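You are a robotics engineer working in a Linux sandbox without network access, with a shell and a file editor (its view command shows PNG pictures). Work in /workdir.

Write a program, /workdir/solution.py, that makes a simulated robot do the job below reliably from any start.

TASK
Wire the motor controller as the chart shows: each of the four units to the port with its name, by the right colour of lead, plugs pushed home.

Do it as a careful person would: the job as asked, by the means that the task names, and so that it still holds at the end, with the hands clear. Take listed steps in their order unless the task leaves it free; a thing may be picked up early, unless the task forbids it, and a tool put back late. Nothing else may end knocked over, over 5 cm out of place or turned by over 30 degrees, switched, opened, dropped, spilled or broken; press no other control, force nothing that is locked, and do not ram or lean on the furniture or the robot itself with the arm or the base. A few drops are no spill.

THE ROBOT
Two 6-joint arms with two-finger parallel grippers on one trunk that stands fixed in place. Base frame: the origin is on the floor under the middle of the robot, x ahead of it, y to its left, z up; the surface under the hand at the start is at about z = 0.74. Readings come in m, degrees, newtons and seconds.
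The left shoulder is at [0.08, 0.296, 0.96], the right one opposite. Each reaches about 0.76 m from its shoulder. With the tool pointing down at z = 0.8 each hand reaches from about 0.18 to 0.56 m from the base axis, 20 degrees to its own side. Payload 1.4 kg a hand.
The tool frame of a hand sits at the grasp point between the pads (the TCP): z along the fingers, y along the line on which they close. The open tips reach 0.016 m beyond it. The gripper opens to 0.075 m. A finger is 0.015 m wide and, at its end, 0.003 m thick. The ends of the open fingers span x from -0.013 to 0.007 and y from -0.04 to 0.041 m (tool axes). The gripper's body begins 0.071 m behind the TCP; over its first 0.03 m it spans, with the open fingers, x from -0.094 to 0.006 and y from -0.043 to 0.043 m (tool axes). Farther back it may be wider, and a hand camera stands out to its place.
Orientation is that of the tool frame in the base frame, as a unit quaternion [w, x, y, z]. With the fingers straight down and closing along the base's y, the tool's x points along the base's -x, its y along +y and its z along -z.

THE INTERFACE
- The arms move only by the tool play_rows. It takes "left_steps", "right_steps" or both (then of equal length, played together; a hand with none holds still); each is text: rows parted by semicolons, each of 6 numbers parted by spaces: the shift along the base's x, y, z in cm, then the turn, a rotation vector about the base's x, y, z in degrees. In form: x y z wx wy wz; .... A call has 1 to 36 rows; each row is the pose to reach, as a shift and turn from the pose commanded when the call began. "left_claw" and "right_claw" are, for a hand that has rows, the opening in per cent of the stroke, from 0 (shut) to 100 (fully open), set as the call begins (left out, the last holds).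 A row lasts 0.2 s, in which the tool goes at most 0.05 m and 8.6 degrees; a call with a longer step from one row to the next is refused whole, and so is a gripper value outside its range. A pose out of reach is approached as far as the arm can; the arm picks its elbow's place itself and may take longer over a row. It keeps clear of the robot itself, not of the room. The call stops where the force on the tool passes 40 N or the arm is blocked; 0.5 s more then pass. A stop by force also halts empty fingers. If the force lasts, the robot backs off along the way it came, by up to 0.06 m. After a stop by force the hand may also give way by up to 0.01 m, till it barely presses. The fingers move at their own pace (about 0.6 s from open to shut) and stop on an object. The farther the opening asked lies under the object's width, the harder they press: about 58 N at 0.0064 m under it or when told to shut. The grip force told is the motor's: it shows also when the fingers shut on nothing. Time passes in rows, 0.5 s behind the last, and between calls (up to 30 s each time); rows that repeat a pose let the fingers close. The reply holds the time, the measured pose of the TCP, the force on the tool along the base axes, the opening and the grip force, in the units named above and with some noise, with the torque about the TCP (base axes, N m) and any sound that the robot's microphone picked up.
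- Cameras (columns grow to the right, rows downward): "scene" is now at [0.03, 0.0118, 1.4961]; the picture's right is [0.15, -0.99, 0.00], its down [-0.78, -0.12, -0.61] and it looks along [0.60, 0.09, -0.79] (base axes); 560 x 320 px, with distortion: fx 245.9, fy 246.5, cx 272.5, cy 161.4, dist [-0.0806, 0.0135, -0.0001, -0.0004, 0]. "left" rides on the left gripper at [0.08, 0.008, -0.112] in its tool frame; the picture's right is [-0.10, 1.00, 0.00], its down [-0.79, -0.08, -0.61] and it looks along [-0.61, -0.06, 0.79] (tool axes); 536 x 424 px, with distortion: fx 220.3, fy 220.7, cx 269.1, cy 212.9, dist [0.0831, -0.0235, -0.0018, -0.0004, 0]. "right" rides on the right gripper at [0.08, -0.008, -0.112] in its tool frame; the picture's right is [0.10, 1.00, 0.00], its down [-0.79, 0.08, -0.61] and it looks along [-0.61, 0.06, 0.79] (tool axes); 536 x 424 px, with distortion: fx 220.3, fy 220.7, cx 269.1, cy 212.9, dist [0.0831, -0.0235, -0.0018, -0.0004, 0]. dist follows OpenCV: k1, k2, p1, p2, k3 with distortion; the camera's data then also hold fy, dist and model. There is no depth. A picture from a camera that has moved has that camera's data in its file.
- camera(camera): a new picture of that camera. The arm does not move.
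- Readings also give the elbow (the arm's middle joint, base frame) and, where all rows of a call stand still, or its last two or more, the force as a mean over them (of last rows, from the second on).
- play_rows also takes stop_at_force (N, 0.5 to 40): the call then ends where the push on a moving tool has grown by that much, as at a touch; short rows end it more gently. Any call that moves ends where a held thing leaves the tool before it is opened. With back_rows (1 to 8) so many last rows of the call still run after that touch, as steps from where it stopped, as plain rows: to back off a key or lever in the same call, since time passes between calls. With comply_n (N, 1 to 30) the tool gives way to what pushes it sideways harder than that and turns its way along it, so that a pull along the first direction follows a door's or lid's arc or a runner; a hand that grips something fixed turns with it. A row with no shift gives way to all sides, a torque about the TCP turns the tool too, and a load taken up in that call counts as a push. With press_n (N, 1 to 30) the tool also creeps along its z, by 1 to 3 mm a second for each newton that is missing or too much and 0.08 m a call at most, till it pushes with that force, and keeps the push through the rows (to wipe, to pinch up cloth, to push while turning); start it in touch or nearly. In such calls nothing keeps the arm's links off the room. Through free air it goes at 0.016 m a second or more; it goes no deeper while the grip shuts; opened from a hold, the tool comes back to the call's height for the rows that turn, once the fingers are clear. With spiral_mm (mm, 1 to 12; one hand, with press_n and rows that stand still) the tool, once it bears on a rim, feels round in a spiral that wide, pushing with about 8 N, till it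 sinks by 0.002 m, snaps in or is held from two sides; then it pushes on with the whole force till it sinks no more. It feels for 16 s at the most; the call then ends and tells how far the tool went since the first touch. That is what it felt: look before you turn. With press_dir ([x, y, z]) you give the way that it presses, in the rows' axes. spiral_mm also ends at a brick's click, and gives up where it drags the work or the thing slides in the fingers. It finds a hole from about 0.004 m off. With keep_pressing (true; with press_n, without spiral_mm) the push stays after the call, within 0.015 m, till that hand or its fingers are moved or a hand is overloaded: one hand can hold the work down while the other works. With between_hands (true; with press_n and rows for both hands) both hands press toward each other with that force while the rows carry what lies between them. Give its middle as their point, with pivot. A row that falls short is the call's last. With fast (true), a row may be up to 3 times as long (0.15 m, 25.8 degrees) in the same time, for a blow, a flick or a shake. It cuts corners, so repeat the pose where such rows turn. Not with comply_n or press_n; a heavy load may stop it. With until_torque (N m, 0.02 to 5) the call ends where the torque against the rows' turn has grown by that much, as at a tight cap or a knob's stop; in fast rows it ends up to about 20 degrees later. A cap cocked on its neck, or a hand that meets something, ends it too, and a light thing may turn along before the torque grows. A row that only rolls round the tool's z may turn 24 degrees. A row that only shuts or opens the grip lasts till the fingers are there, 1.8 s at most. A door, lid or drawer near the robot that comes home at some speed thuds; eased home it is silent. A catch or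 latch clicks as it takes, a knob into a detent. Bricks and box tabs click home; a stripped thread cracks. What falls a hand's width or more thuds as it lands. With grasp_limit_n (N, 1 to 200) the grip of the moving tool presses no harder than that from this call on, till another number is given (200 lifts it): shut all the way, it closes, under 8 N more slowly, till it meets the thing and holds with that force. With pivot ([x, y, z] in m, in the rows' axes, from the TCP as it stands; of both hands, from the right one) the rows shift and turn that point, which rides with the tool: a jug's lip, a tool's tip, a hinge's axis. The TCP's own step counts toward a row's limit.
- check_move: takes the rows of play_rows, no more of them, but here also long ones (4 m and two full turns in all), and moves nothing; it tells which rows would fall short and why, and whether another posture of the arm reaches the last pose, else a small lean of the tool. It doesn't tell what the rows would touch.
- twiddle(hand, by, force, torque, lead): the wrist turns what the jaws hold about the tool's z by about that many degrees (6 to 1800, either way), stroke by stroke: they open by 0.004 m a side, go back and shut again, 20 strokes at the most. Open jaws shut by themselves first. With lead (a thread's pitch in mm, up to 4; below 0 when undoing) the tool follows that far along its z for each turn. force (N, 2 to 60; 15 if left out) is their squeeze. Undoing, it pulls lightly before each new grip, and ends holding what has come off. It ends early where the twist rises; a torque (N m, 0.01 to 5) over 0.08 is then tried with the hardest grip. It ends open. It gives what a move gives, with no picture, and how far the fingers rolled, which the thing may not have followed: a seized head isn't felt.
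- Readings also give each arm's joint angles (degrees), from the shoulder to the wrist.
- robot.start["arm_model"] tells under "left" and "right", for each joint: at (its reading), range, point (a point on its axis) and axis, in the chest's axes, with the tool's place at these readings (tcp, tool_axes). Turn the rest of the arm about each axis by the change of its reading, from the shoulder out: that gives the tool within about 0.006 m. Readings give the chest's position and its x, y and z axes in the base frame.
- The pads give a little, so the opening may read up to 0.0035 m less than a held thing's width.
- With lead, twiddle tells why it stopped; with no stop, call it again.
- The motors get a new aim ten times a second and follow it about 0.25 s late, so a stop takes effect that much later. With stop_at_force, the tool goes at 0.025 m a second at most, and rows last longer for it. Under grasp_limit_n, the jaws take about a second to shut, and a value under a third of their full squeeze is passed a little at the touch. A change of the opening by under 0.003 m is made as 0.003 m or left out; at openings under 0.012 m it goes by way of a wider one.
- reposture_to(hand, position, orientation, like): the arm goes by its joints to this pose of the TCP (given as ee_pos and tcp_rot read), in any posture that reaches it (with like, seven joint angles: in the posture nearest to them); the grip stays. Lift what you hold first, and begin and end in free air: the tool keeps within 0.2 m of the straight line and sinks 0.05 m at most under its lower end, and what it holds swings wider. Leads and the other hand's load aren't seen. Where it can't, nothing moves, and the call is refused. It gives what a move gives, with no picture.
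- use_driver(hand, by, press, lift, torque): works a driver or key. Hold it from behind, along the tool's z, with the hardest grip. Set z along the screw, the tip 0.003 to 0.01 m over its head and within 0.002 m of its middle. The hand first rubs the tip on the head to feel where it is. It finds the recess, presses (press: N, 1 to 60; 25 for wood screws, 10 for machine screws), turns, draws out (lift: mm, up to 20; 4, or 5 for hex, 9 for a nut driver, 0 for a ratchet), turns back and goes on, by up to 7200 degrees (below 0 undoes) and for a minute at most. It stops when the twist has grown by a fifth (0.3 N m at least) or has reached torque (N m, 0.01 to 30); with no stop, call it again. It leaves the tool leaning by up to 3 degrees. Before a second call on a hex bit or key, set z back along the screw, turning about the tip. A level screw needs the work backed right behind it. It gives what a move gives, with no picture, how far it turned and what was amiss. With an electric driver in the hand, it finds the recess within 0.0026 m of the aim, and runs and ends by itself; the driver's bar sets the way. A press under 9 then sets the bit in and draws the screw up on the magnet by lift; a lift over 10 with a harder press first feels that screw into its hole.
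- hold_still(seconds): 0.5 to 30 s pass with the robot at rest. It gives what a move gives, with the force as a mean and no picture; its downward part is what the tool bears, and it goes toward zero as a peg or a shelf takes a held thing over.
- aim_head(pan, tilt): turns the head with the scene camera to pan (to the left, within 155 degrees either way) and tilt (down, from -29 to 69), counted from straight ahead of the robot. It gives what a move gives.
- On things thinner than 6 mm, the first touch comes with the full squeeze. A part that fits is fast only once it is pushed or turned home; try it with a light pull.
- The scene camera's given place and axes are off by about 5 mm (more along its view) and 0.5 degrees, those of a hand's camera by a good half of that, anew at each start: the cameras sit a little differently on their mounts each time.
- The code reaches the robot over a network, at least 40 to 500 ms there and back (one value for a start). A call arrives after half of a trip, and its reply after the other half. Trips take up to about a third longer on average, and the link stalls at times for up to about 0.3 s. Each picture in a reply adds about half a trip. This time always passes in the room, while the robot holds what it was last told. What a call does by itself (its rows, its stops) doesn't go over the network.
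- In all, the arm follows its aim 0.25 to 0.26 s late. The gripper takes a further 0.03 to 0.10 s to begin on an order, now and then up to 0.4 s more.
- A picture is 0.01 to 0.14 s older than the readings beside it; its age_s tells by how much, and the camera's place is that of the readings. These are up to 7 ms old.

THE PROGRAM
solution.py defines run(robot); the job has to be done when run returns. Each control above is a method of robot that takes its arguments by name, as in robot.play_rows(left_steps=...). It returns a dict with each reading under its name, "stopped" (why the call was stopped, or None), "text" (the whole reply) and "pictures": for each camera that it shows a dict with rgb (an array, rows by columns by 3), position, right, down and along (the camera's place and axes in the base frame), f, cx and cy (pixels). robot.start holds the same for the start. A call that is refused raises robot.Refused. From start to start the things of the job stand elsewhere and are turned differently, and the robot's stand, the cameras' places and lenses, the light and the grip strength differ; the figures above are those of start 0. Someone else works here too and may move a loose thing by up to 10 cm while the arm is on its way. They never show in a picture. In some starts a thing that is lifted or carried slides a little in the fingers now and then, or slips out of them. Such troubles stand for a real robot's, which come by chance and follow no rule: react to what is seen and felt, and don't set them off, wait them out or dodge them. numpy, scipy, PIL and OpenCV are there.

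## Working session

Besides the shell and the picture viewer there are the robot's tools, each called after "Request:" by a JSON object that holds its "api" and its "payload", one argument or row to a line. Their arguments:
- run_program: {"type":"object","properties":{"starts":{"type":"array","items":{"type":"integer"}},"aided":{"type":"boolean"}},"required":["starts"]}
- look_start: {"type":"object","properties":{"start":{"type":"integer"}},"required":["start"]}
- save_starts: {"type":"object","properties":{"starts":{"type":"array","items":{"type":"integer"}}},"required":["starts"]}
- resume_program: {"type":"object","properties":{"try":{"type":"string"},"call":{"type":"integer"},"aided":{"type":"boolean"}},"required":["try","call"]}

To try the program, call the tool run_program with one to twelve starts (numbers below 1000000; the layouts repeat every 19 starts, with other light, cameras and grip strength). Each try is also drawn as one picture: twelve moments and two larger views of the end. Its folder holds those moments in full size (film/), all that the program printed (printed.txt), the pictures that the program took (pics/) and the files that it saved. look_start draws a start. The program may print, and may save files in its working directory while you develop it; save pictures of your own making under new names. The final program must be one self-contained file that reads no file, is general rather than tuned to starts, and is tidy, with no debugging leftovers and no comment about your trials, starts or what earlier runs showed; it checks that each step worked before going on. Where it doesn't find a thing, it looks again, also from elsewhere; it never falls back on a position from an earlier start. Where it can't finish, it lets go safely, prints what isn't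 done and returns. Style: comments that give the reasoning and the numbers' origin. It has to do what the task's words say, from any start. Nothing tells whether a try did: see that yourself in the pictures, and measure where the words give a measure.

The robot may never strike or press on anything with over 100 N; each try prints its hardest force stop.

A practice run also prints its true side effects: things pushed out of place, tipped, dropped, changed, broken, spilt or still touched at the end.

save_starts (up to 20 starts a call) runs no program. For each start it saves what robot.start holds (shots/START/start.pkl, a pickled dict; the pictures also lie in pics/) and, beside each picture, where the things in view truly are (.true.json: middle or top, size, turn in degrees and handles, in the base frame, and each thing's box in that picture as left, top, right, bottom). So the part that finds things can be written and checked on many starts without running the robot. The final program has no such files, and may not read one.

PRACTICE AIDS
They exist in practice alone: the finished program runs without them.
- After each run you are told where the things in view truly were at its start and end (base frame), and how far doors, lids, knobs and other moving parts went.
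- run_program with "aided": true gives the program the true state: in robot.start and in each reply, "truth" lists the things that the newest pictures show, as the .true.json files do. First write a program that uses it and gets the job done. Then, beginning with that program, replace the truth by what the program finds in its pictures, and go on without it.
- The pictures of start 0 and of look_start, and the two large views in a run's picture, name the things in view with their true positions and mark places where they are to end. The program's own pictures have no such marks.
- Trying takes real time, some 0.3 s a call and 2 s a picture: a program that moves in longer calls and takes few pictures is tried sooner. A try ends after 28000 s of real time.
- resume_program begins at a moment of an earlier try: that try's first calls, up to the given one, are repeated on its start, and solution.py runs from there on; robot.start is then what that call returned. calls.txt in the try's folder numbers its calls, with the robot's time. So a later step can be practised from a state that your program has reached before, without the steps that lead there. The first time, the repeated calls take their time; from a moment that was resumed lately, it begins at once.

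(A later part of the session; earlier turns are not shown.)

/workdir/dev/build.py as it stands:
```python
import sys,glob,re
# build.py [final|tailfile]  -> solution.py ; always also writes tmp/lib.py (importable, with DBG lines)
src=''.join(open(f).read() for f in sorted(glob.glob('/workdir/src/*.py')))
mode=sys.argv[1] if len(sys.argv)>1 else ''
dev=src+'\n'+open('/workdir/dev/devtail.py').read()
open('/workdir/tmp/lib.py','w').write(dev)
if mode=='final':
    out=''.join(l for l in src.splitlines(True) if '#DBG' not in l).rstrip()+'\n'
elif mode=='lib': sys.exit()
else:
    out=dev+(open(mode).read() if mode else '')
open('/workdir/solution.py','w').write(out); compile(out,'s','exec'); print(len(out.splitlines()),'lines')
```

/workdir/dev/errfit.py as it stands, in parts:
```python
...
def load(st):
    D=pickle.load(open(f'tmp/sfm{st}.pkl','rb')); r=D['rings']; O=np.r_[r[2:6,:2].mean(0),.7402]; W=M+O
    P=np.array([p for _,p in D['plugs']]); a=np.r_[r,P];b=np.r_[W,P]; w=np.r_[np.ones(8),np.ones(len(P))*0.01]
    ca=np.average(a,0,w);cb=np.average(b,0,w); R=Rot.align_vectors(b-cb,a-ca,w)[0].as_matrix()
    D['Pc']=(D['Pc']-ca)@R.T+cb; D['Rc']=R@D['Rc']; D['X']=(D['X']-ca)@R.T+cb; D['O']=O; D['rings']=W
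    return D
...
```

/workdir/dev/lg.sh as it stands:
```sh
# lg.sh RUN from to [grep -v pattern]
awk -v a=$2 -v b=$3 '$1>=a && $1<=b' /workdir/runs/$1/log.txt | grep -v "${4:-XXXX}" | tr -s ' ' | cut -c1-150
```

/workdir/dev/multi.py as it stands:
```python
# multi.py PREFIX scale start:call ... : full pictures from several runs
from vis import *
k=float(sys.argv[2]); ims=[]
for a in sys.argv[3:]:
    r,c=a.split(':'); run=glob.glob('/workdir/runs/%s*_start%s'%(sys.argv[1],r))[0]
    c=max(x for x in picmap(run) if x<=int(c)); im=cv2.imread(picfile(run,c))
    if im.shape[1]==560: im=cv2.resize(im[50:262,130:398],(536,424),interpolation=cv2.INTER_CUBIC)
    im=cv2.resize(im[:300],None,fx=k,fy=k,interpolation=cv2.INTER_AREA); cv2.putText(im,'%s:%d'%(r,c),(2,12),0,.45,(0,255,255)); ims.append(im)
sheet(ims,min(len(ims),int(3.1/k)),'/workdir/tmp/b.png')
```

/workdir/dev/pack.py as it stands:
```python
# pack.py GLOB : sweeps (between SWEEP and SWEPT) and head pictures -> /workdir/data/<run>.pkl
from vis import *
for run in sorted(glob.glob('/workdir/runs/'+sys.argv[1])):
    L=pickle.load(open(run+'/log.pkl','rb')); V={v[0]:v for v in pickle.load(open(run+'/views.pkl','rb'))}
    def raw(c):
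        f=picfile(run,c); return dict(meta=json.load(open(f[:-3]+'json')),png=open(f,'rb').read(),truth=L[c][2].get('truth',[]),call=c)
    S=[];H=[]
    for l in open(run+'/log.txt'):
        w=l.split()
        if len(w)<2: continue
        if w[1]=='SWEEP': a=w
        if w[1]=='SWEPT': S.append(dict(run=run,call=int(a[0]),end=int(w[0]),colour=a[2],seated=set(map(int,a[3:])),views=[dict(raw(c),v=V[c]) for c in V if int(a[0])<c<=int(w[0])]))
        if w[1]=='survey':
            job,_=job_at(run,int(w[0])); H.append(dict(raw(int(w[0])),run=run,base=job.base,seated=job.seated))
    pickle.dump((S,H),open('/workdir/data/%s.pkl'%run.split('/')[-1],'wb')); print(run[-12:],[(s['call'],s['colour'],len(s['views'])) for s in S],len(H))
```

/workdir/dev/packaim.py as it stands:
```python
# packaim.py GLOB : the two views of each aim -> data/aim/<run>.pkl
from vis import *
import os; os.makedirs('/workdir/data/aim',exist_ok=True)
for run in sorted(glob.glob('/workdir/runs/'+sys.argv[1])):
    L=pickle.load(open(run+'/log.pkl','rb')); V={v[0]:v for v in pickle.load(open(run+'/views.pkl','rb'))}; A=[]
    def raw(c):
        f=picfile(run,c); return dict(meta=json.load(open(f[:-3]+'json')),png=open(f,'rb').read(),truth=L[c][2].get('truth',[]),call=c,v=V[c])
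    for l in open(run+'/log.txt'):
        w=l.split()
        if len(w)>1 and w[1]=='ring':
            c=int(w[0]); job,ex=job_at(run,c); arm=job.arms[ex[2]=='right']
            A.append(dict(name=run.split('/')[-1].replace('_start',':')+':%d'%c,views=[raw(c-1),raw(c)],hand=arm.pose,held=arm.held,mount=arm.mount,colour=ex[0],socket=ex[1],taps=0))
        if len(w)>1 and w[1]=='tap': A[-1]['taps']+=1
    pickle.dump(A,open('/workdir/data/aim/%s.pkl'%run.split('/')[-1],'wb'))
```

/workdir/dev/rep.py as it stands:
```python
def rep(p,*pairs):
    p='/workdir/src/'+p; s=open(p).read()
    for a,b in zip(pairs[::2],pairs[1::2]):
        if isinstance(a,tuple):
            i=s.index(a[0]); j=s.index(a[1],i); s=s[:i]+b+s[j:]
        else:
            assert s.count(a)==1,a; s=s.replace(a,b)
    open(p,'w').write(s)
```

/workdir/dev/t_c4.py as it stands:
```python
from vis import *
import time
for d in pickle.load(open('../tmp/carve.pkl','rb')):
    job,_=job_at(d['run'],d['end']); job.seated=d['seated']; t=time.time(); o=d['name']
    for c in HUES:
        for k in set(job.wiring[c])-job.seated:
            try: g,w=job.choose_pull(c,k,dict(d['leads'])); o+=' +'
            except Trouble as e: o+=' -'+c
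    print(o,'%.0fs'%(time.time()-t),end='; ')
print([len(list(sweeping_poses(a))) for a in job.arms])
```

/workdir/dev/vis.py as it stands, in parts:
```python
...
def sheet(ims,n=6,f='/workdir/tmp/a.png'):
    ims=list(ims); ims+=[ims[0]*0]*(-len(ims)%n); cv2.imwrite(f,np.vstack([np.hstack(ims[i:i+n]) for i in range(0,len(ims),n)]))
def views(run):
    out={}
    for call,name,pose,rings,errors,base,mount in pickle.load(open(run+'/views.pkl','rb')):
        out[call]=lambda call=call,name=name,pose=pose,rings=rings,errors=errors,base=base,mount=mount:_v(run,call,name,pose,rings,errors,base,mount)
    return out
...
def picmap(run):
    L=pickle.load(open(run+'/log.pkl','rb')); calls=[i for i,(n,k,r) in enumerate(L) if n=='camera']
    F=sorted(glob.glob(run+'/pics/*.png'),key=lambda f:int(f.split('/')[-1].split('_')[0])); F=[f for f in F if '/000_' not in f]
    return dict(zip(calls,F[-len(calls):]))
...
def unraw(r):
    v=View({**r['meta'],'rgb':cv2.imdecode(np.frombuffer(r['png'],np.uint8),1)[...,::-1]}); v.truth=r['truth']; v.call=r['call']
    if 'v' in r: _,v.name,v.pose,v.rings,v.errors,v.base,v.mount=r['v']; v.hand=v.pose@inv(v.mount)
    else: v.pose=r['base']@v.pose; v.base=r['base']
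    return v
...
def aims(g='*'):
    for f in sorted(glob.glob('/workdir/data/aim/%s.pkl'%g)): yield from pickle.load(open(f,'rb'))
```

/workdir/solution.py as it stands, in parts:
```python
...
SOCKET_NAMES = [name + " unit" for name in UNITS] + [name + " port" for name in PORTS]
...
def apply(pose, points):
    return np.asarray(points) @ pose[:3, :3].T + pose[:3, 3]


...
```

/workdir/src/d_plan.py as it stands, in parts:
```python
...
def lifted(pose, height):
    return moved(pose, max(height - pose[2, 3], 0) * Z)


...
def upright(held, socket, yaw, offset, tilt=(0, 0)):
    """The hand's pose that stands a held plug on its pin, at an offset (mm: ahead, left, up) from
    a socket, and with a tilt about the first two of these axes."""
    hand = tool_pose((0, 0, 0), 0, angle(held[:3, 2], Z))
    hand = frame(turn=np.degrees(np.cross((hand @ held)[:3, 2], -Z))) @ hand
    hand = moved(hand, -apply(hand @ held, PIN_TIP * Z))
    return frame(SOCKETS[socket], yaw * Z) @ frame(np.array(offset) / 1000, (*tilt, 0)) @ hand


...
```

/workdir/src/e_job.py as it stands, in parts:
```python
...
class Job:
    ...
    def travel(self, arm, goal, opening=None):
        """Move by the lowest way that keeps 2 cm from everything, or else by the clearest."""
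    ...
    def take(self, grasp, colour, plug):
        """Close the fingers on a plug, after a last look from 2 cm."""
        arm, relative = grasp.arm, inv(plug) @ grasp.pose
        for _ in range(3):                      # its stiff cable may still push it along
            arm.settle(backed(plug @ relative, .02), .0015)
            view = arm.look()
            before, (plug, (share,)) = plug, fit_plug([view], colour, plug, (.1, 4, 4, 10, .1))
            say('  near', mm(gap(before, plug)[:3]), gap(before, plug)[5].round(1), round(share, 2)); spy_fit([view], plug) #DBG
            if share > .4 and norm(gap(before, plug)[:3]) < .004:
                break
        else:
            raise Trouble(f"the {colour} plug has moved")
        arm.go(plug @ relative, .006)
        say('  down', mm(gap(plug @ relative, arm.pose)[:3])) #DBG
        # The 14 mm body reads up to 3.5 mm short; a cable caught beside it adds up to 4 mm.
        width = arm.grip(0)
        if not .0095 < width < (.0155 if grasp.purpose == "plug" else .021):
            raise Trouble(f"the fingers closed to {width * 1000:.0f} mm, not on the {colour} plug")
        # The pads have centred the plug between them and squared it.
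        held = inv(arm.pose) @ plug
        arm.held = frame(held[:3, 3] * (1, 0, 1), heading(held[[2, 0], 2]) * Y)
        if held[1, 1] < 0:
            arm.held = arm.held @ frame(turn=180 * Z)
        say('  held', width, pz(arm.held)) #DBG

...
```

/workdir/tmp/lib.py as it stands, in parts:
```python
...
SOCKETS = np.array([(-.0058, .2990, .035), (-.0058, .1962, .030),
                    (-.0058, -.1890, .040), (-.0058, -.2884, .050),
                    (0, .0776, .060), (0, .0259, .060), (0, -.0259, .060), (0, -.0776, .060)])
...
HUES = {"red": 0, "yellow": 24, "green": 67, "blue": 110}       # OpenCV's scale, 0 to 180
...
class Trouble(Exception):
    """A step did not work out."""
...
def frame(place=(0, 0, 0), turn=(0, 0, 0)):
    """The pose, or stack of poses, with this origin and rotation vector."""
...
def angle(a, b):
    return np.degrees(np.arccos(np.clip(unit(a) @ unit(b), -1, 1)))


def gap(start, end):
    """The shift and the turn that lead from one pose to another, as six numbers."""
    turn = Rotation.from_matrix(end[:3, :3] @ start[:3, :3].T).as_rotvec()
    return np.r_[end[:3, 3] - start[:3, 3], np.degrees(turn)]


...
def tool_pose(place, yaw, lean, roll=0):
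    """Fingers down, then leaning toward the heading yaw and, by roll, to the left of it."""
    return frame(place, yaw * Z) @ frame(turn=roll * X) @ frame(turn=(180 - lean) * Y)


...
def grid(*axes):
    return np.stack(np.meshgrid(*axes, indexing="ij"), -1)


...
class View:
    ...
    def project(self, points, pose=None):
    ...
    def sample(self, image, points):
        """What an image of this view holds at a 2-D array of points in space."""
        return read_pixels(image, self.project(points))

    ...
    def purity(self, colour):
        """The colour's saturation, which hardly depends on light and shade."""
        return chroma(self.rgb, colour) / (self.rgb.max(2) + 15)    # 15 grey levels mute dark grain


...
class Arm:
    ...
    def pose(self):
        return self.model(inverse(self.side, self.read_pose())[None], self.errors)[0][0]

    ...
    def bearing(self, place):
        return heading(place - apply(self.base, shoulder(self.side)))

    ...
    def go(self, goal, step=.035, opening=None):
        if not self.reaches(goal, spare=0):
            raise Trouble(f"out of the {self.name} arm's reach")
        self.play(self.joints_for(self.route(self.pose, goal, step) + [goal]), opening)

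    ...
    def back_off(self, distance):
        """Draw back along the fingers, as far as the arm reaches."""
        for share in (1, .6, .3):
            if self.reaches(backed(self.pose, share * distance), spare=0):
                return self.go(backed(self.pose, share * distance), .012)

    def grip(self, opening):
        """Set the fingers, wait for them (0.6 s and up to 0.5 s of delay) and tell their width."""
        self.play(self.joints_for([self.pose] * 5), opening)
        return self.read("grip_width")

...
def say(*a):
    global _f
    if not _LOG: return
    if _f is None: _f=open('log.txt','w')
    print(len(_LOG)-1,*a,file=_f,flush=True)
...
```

```bash
cd /workdir/dev && python - <<'E'
from rep import rep
rep('d_plan.py','''    a socket, and with a tilt about the first two of these axes."""
    hand = tool_pose((0, 0, 0), 0, angle(held[:3, 2], Z))
    hand = frame(turn=np.degrees(np.cross((hand @ held)[:3, 2], -Z))) @ hand
''','''    a socket, and with a tilt about the first two of these axes. The hand leans no farther than
    its camera allows; the socket makes up the rest."""
    hand = tool_pose((0, 0, 0), 0, min(angle(held[:3, 2], Z), 62))
    hand = frame(turn=np.degrees(np.cross((hand @ held)[:3, 2], -Z)) * X) @ hand
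''')
rep('e_job.py','''        held = inv(arm.pose) @ plug
        if share < .45 or norm(gap(taken, plug)[:3]) > .007 or not 49 < angle(held[:3, 2], Z) < 65:
            raise Trouble(f"the {colour} plug is not where the fingers took it")
        arm.held = held
''','''        slide = gap(taken, plug)                # held by an end or a corner, it would tip over
        if share < .45 or norm(slide[:3]) > .007 or norm(slide[3:]) > 15:
            raise Trouble(f"the {colour} plug is not where the fingers took it")
        arm.held = inv(arm.pose) @ plug
''')
E
cat > inject.py <<'E'
_aim=Job.aim; _rng=[]; _drops=[]
def _aim2(self,arm,colour,socket):
    if not _rng: _rng.append(np.random.default_rng(int(abs(self.base[0,3])*1e7)))
    if len(_drops)>=3 or socket in _drops or _rng[0].random()>.45: return _aim(self,arm,colour,socket)
    _drops.append(socket); yaw=arm.bearing(SOCKETS[socket]); back=_rng[0].choice([0,0,30,60,100])
    arm.back_off(.05); self.travel(arm, lifted(upright(arm.held, socket, yaw, (-100, 0, 0)), .125)); arm.go(upright(arm.held, socket, yaw, (-back, 0, 40+back*.3)), .02)
    arm.grip(.03); say('DROP',back); raise Trouble('injected: it leaves')
Job.aim=_aim2
def print(*a,_p=print,**k):
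    if 'Setback' not in str(a[0]): _p(*a,**k)
E
python build.py lib; python t_c4.py; python build.py /workdir/dev/inject.py
```

```text
104:136 + + + + + + + 0s; 104:240 + + + + + + 0s; 104:299 + + + + + + 0s; 38:137 + + + + + + + 0s; 38:236 + + + + + + 0s; 38:330 + + + + + 0s; 38:427 + + + + 0s; 39:81 + + + + + + -blue + 1s; 39:250 + + + + + 1s; 39:343 + + + + 1s; 40:119 + + + + + + + 0s; 40:219 + + + + + + 1s; 40:317 + + + + + 6s; 40:414 + + + + 6s; 41:79 + + + + + + + + 0s; 41:264 + + + + + 1s; 41:409 + + + + 2s; 42:125 + + + + + + + 1s; 42:338 + + + + 0s; 42:396 + + + + 1s; [10, 9]
1471 lines
```

Request:
{"api": "run_program", "payload": {
  "starts": [22,29,30,43,45,46,50,52],
  "aided": true
}}

```text
start 22: the program ran to its end; ended at 1071 s after 624 calls; force stops 0; side effects: none; picture: runs/034_start22/film.png
truly, at the start (base frame, m): yellow lead middle [0.389, -0.062, 0.744]; yellow plug middle [0.465, 0.188, 0.75], turned -14.0 degrees; yellow plug middle [0.364, -0.324, 0.747], turned 169.0 degrees; red lead middle [0.308, 0.052, 0.743]; red plug middle [0.316, 0.317, 0.747], turned 170.0 degrees; red plug middle [0.302, -0.213, 0.747], turned 7.0 degrees; blue lead middle [0.397, -0.048, 0.744]; blue plug middle [0.358, 0.211, 0.747], turned 173.0 degrees; blue plug middle [0.427, -0.309, 0.747], turned 13.0 degrees; green lead middle [0.419, 0.097, 0.743]; green plug middle [0.406, 0.362, 0.747], turned 11.0 degrees; green plug middle [0.431, -0.167, 0.747], turned 11.0 degrees
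truly, at the end (base frame, m): yellow lead middle [0.5, 0.148, 0.813]; yellow plug middle [0.527, 0.31, 0.79], turned 91.0 degrees; yellow plug middle [0.533, 0.036, 0.815], turned -64.0 degrees; red lead middle [0.577, -0.08, 0.859]; red plug middle [0.532, 0.088, 0.816], turned 128.0 degrees; red plug middle [0.527, -0.28, 0.805], turned 93.0 degrees; blue lead middle [0.558, 0.074, 0.839]; blue plug middle [0.527, 0.207, 0.786], turned -2.0 degrees; blue plug middle [0.533, -0.068, 0.816], turned -155.0 degrees; green lead middle [0.512, -0.024, 0.822]; green plug middle [0.533, -0.016, 0.815], turned -29.0 degrees; green plug middle [0.527, -0.18, 0.795], turned 108.0 degrees
All eight plugs are home.

start 29: the program ran to its end; ended at 1046 s after 586 calls; force stops 1, the hardest at 43 N; side effects: none; picture: runs/034_start29/film.png
truly, at the start (base frame, m): yellow lead middle [0.428, -0.15, 0.743]; yellow plug middle [0.496, 0.095, 0.747], turned -50.0 degrees; yellow plug middle [0.425, -0.413, 0.747], turned 173.0 degrees; red lead middle [0.343, -0.172, 0.743]; red plug middle [0.321, 0.092, 0.747], turned 20.0 degrees; red plug middle [0.369, -0.436, 0.747], turned 176.0 degrees; blue lead middle [0.401, 0.078, 0.743]; blue plug middle [0.437, 0.34, 0.747], turned 36.0 degrees; blue plug middle [0.379, -0.185, 0.747], turned 41.0 degrees; green lead middle [0.424, -0.03, 0.746]; green plug middle [0.373, 0.215, 0.747], turned 23.0 degrees; green plug middle [0.321, -0.24, 0.748], turned 119.0 degrees
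truly, at the end (base frame, m): yellow lead middle [0.531, 0.068, 0.831]; yellow plug middle [0.527, 0.26, 0.791], turned 86.0 degrees; yellow plug middle [0.533, -0.014, 0.816], turned 156.0 degrees; red lead middle [0.535, -0.134, 0.843]; red plug middle [0.533, 0.038, 0.815], turned 87.0 degrees; red plug middle [0.527, -0.33, 0.806], turned 176.0 degrees; blue lead middle [0.608, 0.019, 0.848]; blue plug middle [0.527, 0.157, 0.786], turned -17.0 degrees; blue plug middle [0.533, -0.118, 0.816], turned 172.0 degrees; green lead middle [0.496, -0.104, 0.804]; green plug middle [0.533, -0.066, 0.816], turned 91.0 degrees; green plug middle [0.527, -0.23, 0.796], turned 1.0 degrees
All eight plugs are home.

start 30: the program ran to its end; ended at 1057 s after 570 calls; force stops 0; side effects: none; picture: runs/034_start30/film.png
truly, at the start (base frame, m): yellow lead middle [0.392, -0.048, 0.744]; yellow plug middle [0.382, 0.21, 0.747], turned -10.0 degrees; yellow plug middle [0.424, -0.309, 0.747], turned 176.0 degrees; red lead middle [0.327, -0.052, 0.743]; red plug middle [0.276, 0.208, 0.747], turned -179.0 degrees; red plug middle [0.378, -0.311, 0.747], turned 19.0 degrees; blue lead middle [0.4, 0.109, 0.744]; blue plug middle [0.454, 0.352, 0.747], turned 17.0 degrees; blue plug middle [0.361, -0.131, 0.747], turned -163.0 degrees; green lead middle [0.377, 0.03, 0.744]; green plug middle [0.409, 0.29, 0.747], turned 168.0 degrees; green plug middle [0.384, -0.232, 0.747], turned 10.0 degrees
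truly, at the end (base frame, m): yellow lead middle [0.587, 0.156, 0.815]; yellow plug middle [0.528, 0.31, 0.79], turned -88.0 degrees; yellow plug middle [0.533, 0.036, 0.815], turned -152.0 degrees; red lead middle [0.579, -0.107, 0.881]; red plug middle [0.533, 0.088, 0.816], turned -21.0 degrees; red plug middle [0.527, -0.28, 0.805], turned 154.0 degrees; blue lead middle [0.501, 0.041, 0.804]; blue plug middle [0.527, 0.207, 0.786], turned -97.0 degrees; blue plug middle [0.533, -0.068, 0.815], turned -156.0 degrees; green lead middle [0.472, -0.07, 0.792]; green plug middle [0.533, -0.016, 0.816], turned -33.0 degrees; green plug middle [0.527, -0.18, 0.796], turned -124.0 degrees
All eight plugs are home.

start 43: the program ran to its end; ended at 2434 s after 1163 calls; force stops 1, the hardest at 46 N; side effects: none; picture: runs/034_start43/film.png
truly, at the start (base frame, m): yellow lead middle [0.387, -0.095, 0.743]; yellow plug middle [0.421, 0.168, 0.747], turned 164.0 degrees; yellow plug middle [0.353, -0.357, 0.747], turned 1.0 degrees; red lead middle [0.305, -0.09, 0.743]; red plug middle [0.338, 0.173, 0.747], turned 1.0 degrees; red plug middle [0.273, -0.352, 0.747], turned 165.0 degrees; blue lead middle [0.378, 0.05, 0.743]; blue plug middle [0.403, 0.313, 0.747], turned 5.0 degrees; blue plug middle [0.308, -0.202, 0.747], turned 145.0 degrees; green lead middle [0.45, 0.107, 0.743]; green plug middle [0.463, 0.371, 0.747], turned 5.0 degrees; green plug middle [0.437, -0.158, 0.747], turned 5.0 degrees
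truly, at the end (base frame, m): yellow lead middle [0.509, 0.13, 0.796]; yellow plug middle [0.527, 0.31, 0.79], turned 101.0 degrees; yellow plug middle [0.533, 0.036, 0.815], turned 94.0 degrees; red lead middle [0.5, -0.086, 0.814]; red plug middle [0.533, 0.088, 0.815], turned -115.0 degrees; red plug middle [0.527, -0.28, 0.806], turned -177.0 degrees; blue lead middle [0.488, 0.052, 0.791]; blue plug middle [0.527, 0.207, 0.786], turned -16.0 degrees; blue plug middle [0.532, -0.068, 0.816], turned -149.0 degrees; green lead middle [0.496, -0.051, 0.822]; green plug middle [0.533, -0.016, 0.816], turned -130.0 degrees; green plug middle [0.527, -0.18, 0.795], turned -124.0 degrees
All eight plugs are home.

start 45: the program ran to its end; ended at 2056 s after 1163 calls; force stops 0; side effects: none; picture: runs/034_start45/film.png
truly, at the start (base frame, m): yellow lead middle [0.396, -0.068, 0.744]; yellow plug middle [0.447, 0.19, 0.747], turned -15.0 degrees; yellow plug middle [0.376, -0.331, 0.747], turned 170.0 degrees; red lead middle [0.287, 0.035, 0.743]; red plug middle [0.29, 0.299, 0.747], turned 36.0 degrees; red plug middle [0.286, -0.23, 0.747], turned 168.0 degrees; blue lead middle [0.388, 0.097, 0.744]; blue plug middle [0.397, 0.354, 0.747], turned -177.0 degrees; blue plug middle [0.269, -0.121, 0.747], turned -51.0 degrees; green lead middle [0.426, -0.009, 0.743]; green plug middle [0.423, 0.256, 0.747], turned 9.0 degrees; green plug middle [0.429, -0.274, 0.747], turned 9.0 degrees
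truly, at the end (base frame, m): yellow lead middle [0.507, 0.135, 0.799]; yellow plug middle [0.527, 0.309, 0.791], turned -81.0 degrees; yellow plug middle [0.533, 0.036, 0.815], turned -20.0 degrees; red lead middle [0.575, -0.109, 0.876]; red plug middle [0.533, 0.088, 0.815], turned -23.0 degrees; red plug middle [0.527, -0.28, 0.805], turned 151.0 degrees; blue lead middle [0.502, 0.067, 0.818]; blue plug middle [0.526, 0.207, 0.789], turned 16.0 degrees; blue plug middle [0.533, -0.068, 0.815], turned 152.0 degrees; green lead middle [0.436, -0.039, 0.779]; green plug middle [0.533, -0.016, 0.815], turned -42.0 degrees; green plug middle [0.423, -0.189, 0.754], turned 174.0 degrees
Not plugged in: WHEEL unit

start 46: the program ran to its end; ended at 1655 s after 834 calls; force stops 0; side effects: none; picture: runs/034_start46/film.png
truly, at the start (base frame, m): yellow lead middle [0.399, -0.007, 0.743]; yellow plug middle [0.399, 0.258, 0.747], turned 172.0 degrees; yellow plug middle [0.4, -0.272, 0.747], turned 8.0 degrees; red lead middle [0.307, -0.066, 0.743]; red plug middle [0.283, 0.197, 0.747], turned 177.0 degrees; red plug middle [0.333, -0.33, 0.747], turned 14.0 degrees; blue lead middle [0.341, 0.112, 0.743]; blue plug middle [0.319, 0.376, 0.747], turned 13.0 degrees; blue plug middle [0.363, -0.152, 0.747], turned 177.0 degrees; green lead middle [0.428, 0.089, 0.743]; green plug middle [0.424, 0.353, 0.747], turned 9.0 degrees; green plug middle [0.432, -0.176, 0.747], turned 9.0 degrees
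truly, at the end (base frame, m): yellow lead middle [0.518, 0.15, 0.811]; yellow plug middle [0.527, 0.309, 0.791], turned -82.0 degrees; yellow plug middle [0.533, 0.036, 0.815], turned -147.0 degrees; red lead middle [0.576, -0.111, 0.875]; red plug middle [0.533, 0.088, 0.815], turned -21.0 degrees; red plug middle [0.527, -0.28, 0.806], turned 103.0 degrees; blue lead middle [0.533, 0.113, 0.825]; blue plug middle [0.527, 0.207, 0.785], turned -13.0 degrees; blue plug middle [0.533, -0.068, 0.815], turned -163.0 degrees; green lead middle [0.511, -0.034, 0.824]; green plug middle [0.533, -0.016, 0.815], turned -31.0 degrees; green plug middle [0.527, -0.18, 0.796], turned 115.0 degrees
All eight plugs are home.

start 50: the program ran to its end; ended at 1692 s after 820 calls; force stops 1, the hardest at 56 N; side effects: none; picture: runs/034_start50/film.png
truly, at the start (base frame, m): yellow lead middle [0.405, 0.047, 0.743]; yellow plug middle [0.4, 0.312, 0.747], turned 173.0 degrees; yellow plug middle [0.409, -0.217, 0.747], turned 9.0 degrees; red lead middle [0.299, -0.016, 0.743]; red plug middle [0.313, 0.249, 0.747], turned 169.0 degrees; red plug middle [0.286, -0.28, 0.747], turned 5.0 degrees; blue lead middle [0.351, 0.032, 0.743]; blue plug middle [0.356, 0.297, 0.747], turned 7.0 degrees; blue plug middle [0.347, -0.233, 0.747], turned 171.0 degrees; green lead middle [0.441, 0.04, 0.743]; green plug middle [0.441, 0.305, 0.747], turned 8.0 degrees; green plug middle [0.441, -0.225, 0.747], turned 8.0 degrees
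truly, at the end (base frame, m): yellow lead middle [0.608, 0.177, 0.867]; yellow plug middle [0.527, 0.31, 0.79], turned -30.0 degrees; yellow plug middle [0.533, 0.036, 0.815], turned -152.0 degrees; red lead middle [0.574, -0.109, 0.887]; red plug middle [0.533, 0.088, 0.816], turned -24.0 degrees; red plug middle [0.527, -0.28, 0.805], turned 152.0 degrees; blue lead middle [0.478, 0.059, 0.798]; blue plug middle [0.527, 0.207, 0.785], turned -55.0 degrees; blue plug middle [0.533, -0.068, 0.819], turned -120.0 degrees; green lead middle [0.553, -0.064, 0.833]; green plug middle [0.533, -0.016, 0.815], turned -34.0 degrees; green plug middle [0.527, -0.18, 0.795], turned -77.0 degrees
All eight plugs are home.

start 52: the program ran to its end; ended at 3341 s after 1896 calls; force stops 0; side effects: none; picture: runs/034_start52/film.png
truly, at the start (base frame, m): yellow lead middle [0.402, -0.027, 0.743]; yellow plug middle [0.397, 0.238, 0.747], turned 173.0 degrees; yellow plug middle [0.407, -0.292, 0.747], turned 9.0 degrees; red lead middle [0.288, 0.023, 0.743]; red plug middle [0.285, 0.287, 0.747], turned 173.0 degrees; red plug middle [0.293, -0.242, 0.747], turned 9.0 degrees; blue lead middle [0.333, 0.14, 0.743]; blue plug middle [0.313, 0.404, 0.747], turned 13.0 degrees; blue plug middle [0.355, -0.124, 0.747], turned 177.0 degrees; green lead middle [0.426, 0.071, 0.743]; green plug middle [0.435, 0.336, 0.747], turned 6.0 degrees; green plug middle [0.417, -0.193, 0.747], turned 6.0 degrees
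truly, at the end (base frame, m): yellow lead middle [0.529, 0.176, 0.834]; yellow plug middle [0.527, 0.36, 0.791], turned 107.0 degrees; yellow plug middle [0.533, 0.086, 0.816], turned 83.0 degrees; red lead middle [0.578, -0.058, 0.883]; red plug middle [0.533, 0.138, 0.816], turned -19.0 degrees; red plug middle [0.527, -0.23, 0.806], turned 129.0 degrees; blue lead middle [0.543, 0.092, 0.835]; blue plug middle [0.527, 0.257, 0.786], turned -5.0 degrees; blue plug middle [0.533, -0.018, 0.816], turned 126.0 degrees; green lead middle [0.626, -0.017, 0.745]; green plug middle [0.572, 0.202, 0.747], turned -117.0 degrees; green plug middle [0.498, -0.188, 0.747], turned -101.0 degrees
Not plugged in: WHEEL unit, WHEEL port
```

```bash
cd /workdir && cp tmp/final_v1.py solution.py && cd dev && python tr.py '034*'; python pack.py '034*' >/dev/null; python packaim.py '034*'; du -sh ../data/034*; cat > t_seat.py <<'E'
from vis import *
H=Counter()
for run in sorted(glob.glob('/workdir/runs/'+sys.argv[1])):
    L=pickle.load(open(run+'/log.pkl','rb')); lines=[l.split() for l in open(run+'/log.txt')]; B=pickle.load(open(run+'/views.pkl','rb'))[0][5]
    for w in lines:
        if len(w)>1 and w[1]=='==': col=w[2]; k=SOCKET_NAMES.index(w[3]+' '+w[4])
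        if len(w)>1 and w[1]=='!' and 'snap' in w[-1]:
            c=int(w[0]); seq=[]
            for i in range(c,len(L)):
                for t in L[i][2].get('truth',[]):
                    if t['name']==col+' plug' and norm((apply(B,t['centre'])-SOCKETS[k])[:2])<.025 and L[i][0]=='camera':
                        e=(round((t['centre'][2]-.74-SOCKETS[k,2])*1000),t['tilt'])
                        if not seq or seq[-1][1:]!=e: seq.append((i,*e))
            if seq: H[seq[-1][1]]+=1
            if seq and (max(e[1] for e in seq)>16 or seq[-1][2]>4): print(run[-7:],c,col,k,seq[:4],seq[-1])
print(sorted(H.items()))
E
for r in '020*' '027*' '029*' '032*' '033*' '034*'; do python t_seat.py "$r"; done
```

```text
22 gp:t gu:!SLIP@114 gu:L gu:tt13 yp:t17 yu:Lx5 yu:<thud>!SLIP@324 bp:t20 bu:t20 rp:!SLIP@423 ru:t13 rp:D rp:t17 yu:L yu:t20 1560s
29 gp:!SLIP@72 gu:L gu:!SLIP@109 gu:D gu:t!FORCE@207L gp:L gp:t17 gu:t13 yp:!SLIP@328 yp:t20 yu:L yu:t13 bu:t13 bp:t20 ru:t17 rp:t20 1404s
30 gp:t20 gu:<thud>!SLIP@110 gu:D gu:t17 yp:t17 yu:t13 bu:!SLIP@295 bu:L bu:tt17 bp:!SLIP@378 bp:D bp:L bp:t20 rp:t17 ru:t13 1369s
43 gp:L gp:!SLIP@89 gu:!SLIP@107 gp:D gp:!WIDTH@182 gp:!FIT@200L gp:L gu:D gu:ttttt!NOHOLE@353L gu:t13 yp:!SLIP@421 yp:!WIDTH@445 yp:L yp:t20 yu:L yu:t17 bp:t13 bu:t13 ru:t17 rp:D rp:!FIT@760L rp:Lx3 rp:t!BLOCKED@871L gp:L gp:!FIT@920L gp:L gp:t23 rp:!MOVED@1018 rp:L!FORCE@1050 rp:!SPOT@1063 rp:!FIT@1086L rp:L rp:t17 3803s
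45 gp:L gp:t13 gu:!SLIP@137 gu:D gu:Lx2 gu:t23r!NOSNAP@283Lx2 yp:!SLIP@366 yp:D yp:t17 yu:D yu:t17 bu:Lx6 bp:L bp:t20 rp:t17 ru:t13 gu:Lx6 bu:t23r gu:Lx4 gu:t!BLOCKED@1090L gu:t23r!NOSNAP@1146L 3173s
46 gp:t17 gu:!SLIP@113 gu:L gu:t13 yp:t20 yu:t13 bu:!SLIP@260 bp:<thud>!SLIP@279 bp:t17 bu:D bu:L bu:!WIDTH@406 bu:!FIT@424L bu:L rp:t17 ru:t13 bu:!FIT@540Lx2 bu:L bu:!FIT@623L bu:!MOVED@650 bu:L bu:!FIT@691L bu:t!BLOCKED@736L bu:L bu:!FIT@784L bu:t13 2520s
50 gp:t20 gu:!SLIP@116 gu:D gu:t17 yp:t20 yu:t13 bp:t23r!NOSNAP@333L bu:<thud>!SLIP@363 bp:t23r!NOSNAP@405L bu:D bp:L bp:<thud>!SLIP@507 bp:D!WIDTH@565 bp:L bu:t17 rp:t20 ru:t13 bp:L bp:t23r!FORCE@761L bp:t23r 1996s
52 gp:!SLIP@77 gu:!SLIP@97 gp:!ROOM@143x5 gu:!ROOM@363x5 yp:!SLIP@559 yu:t17 yp:D yp:t17 bu:t13 bp:t17 rp:t13 ru:t20 gp:!ROOM@879x6 gu:!ROOM@1143x6 gp:!ROOM@1407x6 gu:!ROOM@1671x6 2829s
9.8M	../data/034_start22.pkl
9.2M	../data/034_start29.pkl
15M	../data/034_start30.pkl
23M	../data/034_start43.pkl
26M	../data/034_start45.pkl
13M	../data/034_start46.pkl
22M	../data/034_start50.pkl
211M	../data/034_start52.pkl
start12 308 blue 7 [(316, 17, 2), (329, 17, 1)] (329, 17, 1)
start14 228 blue 1 [(236, 17, 1), (322, 17, 0)] (322, 17, 0)
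start16 239 blue 7 [(247, 17, 1), (279, 17, 0)] (279, 17, 0)
_start7 328 blue 7 [(336, 17, 2), (359, 17, 1)] (359, 17, 1)
_start9 437 red 4 [(445, 17, 1)] (445, 17, 1)
_start9 470 red 3 [(478, 17, 1)] (478, 17, 1)
[(15, 20), (16, 38), (17, 6)]
[(15, 71), (16, 9)]
[(15, 46), (16, 8)]
[(15, 19), (16, 5)]
[(15, 22), (16, 9)]
start45 962 blue 1 [(972, 18, 3), (1107, 19, 3)] (1107, 19, 3)
start50 810 blue 7 [(820, 19, 1)] (820, 19, 1)
[(15, 30), (16, 29), (19, 2)]
```

```bash
cd /workdir/dev; rm ../data/034_start52.pkl; sh lg.sh 034_start50 315 333 "look\|yaw\|ring"; sh lg.sh 034_start50 790 815 "look\|yaw\|ring"; sh lg.sh 034_start45 940 968 "look\|yaw\|ring"; python multi.py 034 .75 50:312 50:313 50:324 50:790 50:791 50:803 45:943 45:955
```

```text
322 fit [ 0.3 -0. 2.5] [ 0. -0.] [0.88] TRUE [-3. 2. 1.] tilt 1
322 tap 0.7 0 [0.3 0.5 1.3] [-2.6 0. -7.3] sunk 6.0
331 PUSH 23r [-10.2 -0.5 -19.1] [ 1. 2. 19.]
333 TROUBLE the plug does not snap into the KEYS port
793 fit [-0. -0.1 0.7] [ 0.1 -0. ] [0.79] TRUE [-3. 2. 1.] tilt 1
793 fit [-1.8 0. -0. ] [ 0.1 -0. ] [0.88 0.74] TRUE [-1. 3. 1.] tilt 1
793 fit [ 0. -0. 0.2] [ 0.1 -2.3] [0.86 0.74] TRUE [-1. 3. 1.] tilt 1
803 fit [-1.2 -0. 2.4] [ 0. -0.] [0.92] TRUE [-3. 2. 1.] tilt 2
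803 tap 0.7 0 [ 0.1 -0. 0.3] [-2.4 -0.5 -8.4] sunk 5.9
810 ! play_rows None snap
812 PUSH 23r [ -9.1 0.1 -20.2] [ 3. 2. 19.]
943 fit [-0. -1. 1.5] [-0.3 -0. ] [0.79] TRUE [ 9. -2. 1.] tilt 1
943 fit [-1.1 -0.1 -0.1] [-0.1 0. ] [0.81 0.75] TRUE [10. -3. 1.] tilt 1
943 fit [-0.3 0. -0.3] [-0.1 3.8] [0.81 0.82] TRUE [10. -3. 0.] tilt 1
955 fit [0.6 0. 2.6] [ 0. -0.] [0.41] TRUE [ 8. -3. 0.] tilt 2
955 tap 0.7 0 [ 0.5 -0.1 0.9] [-2.4 -0.7 -9.4] sunk 6.1
962 ! play_rows None snap
964 PUSH 23r [-11.5 -0.8 -23.6] [-7. 3. 28.]
```

View /workdir/tmp/b.png

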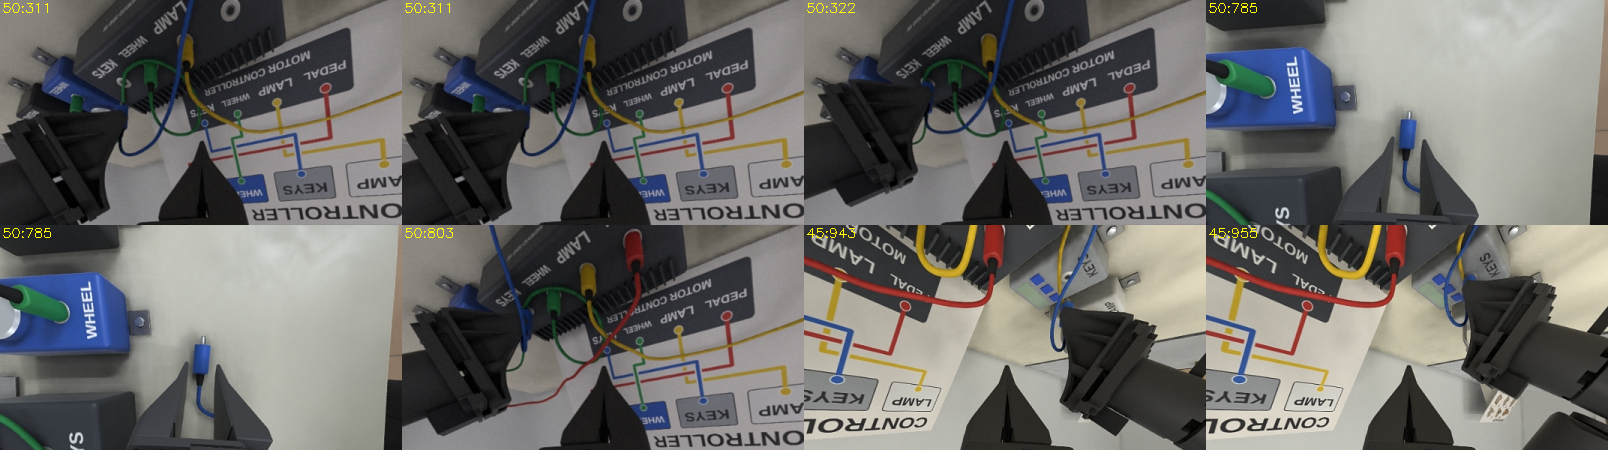

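```bash
cd /workdir/dev; cat > t_ring.py <<'E'
from vis import *
R=[];ims=[]
off=grid(np.arange(-.009,.0091,.001),np.arange(-.009,.0091,.001),.002)[:,:,0]; disc=norm(off[...,:2],axis=2)<.0091
for a in aims(*sys.argv[1:]):
    V=[unraw(r) for r in a['views']]; P=SOCKETS[a['socket']]+off
    sc={c:(np.minimum(*[v.sample(v.purity(c),P) for v in V])>.25)[disc].sum() for c in HUES}
    if a['socket']==2: sc['blue']=0
    c=max(sc,key=sc.get); R.append(sc[c])
    if sc[c]>3:
        print(a['name'],a['colour'],a['socket'],c,sc[c],end=' | ')
        for v in V:
            u=v.project(SOCKETS[a['socket']])[0]; kk=norm(v.pose[:3,3]-SOCKETS[a['socket']])*9; S=150; M=np.array([[-kk,0,S/2+kk*u[0]],[0,-kk,S*.65+kk*u[1]]])
            im=cv2.warpAffine(v.rgb*1.4,M,(S,S),flags=cv2.INTER_CUBIC).clip(0,255).astype(np.uint8)[...,::-1].copy(); cv2.putText(im,a['name'],(2,12),0,.4,(0,255,255)); ims.append(im)
print(len(R)); sheet(ims[:40],10)
E
python t_ring.py
```

```text
033:25:192 green 6 green 66 | 034:29:560 red 4 yellow 57 | 034:43:920 green 6 green 9 | 034:43:968 green 6 green 6 | 034:46:720 blue 1 blue 46 | 034:50:311 blue 7 green 76 | 034:50:384 blue 7 green 65 | 034:50:738 blue 7 green 67 | 034:50:793 blue 7 green 67 | 034:52:779 red 4 yellow 92 | 141
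```

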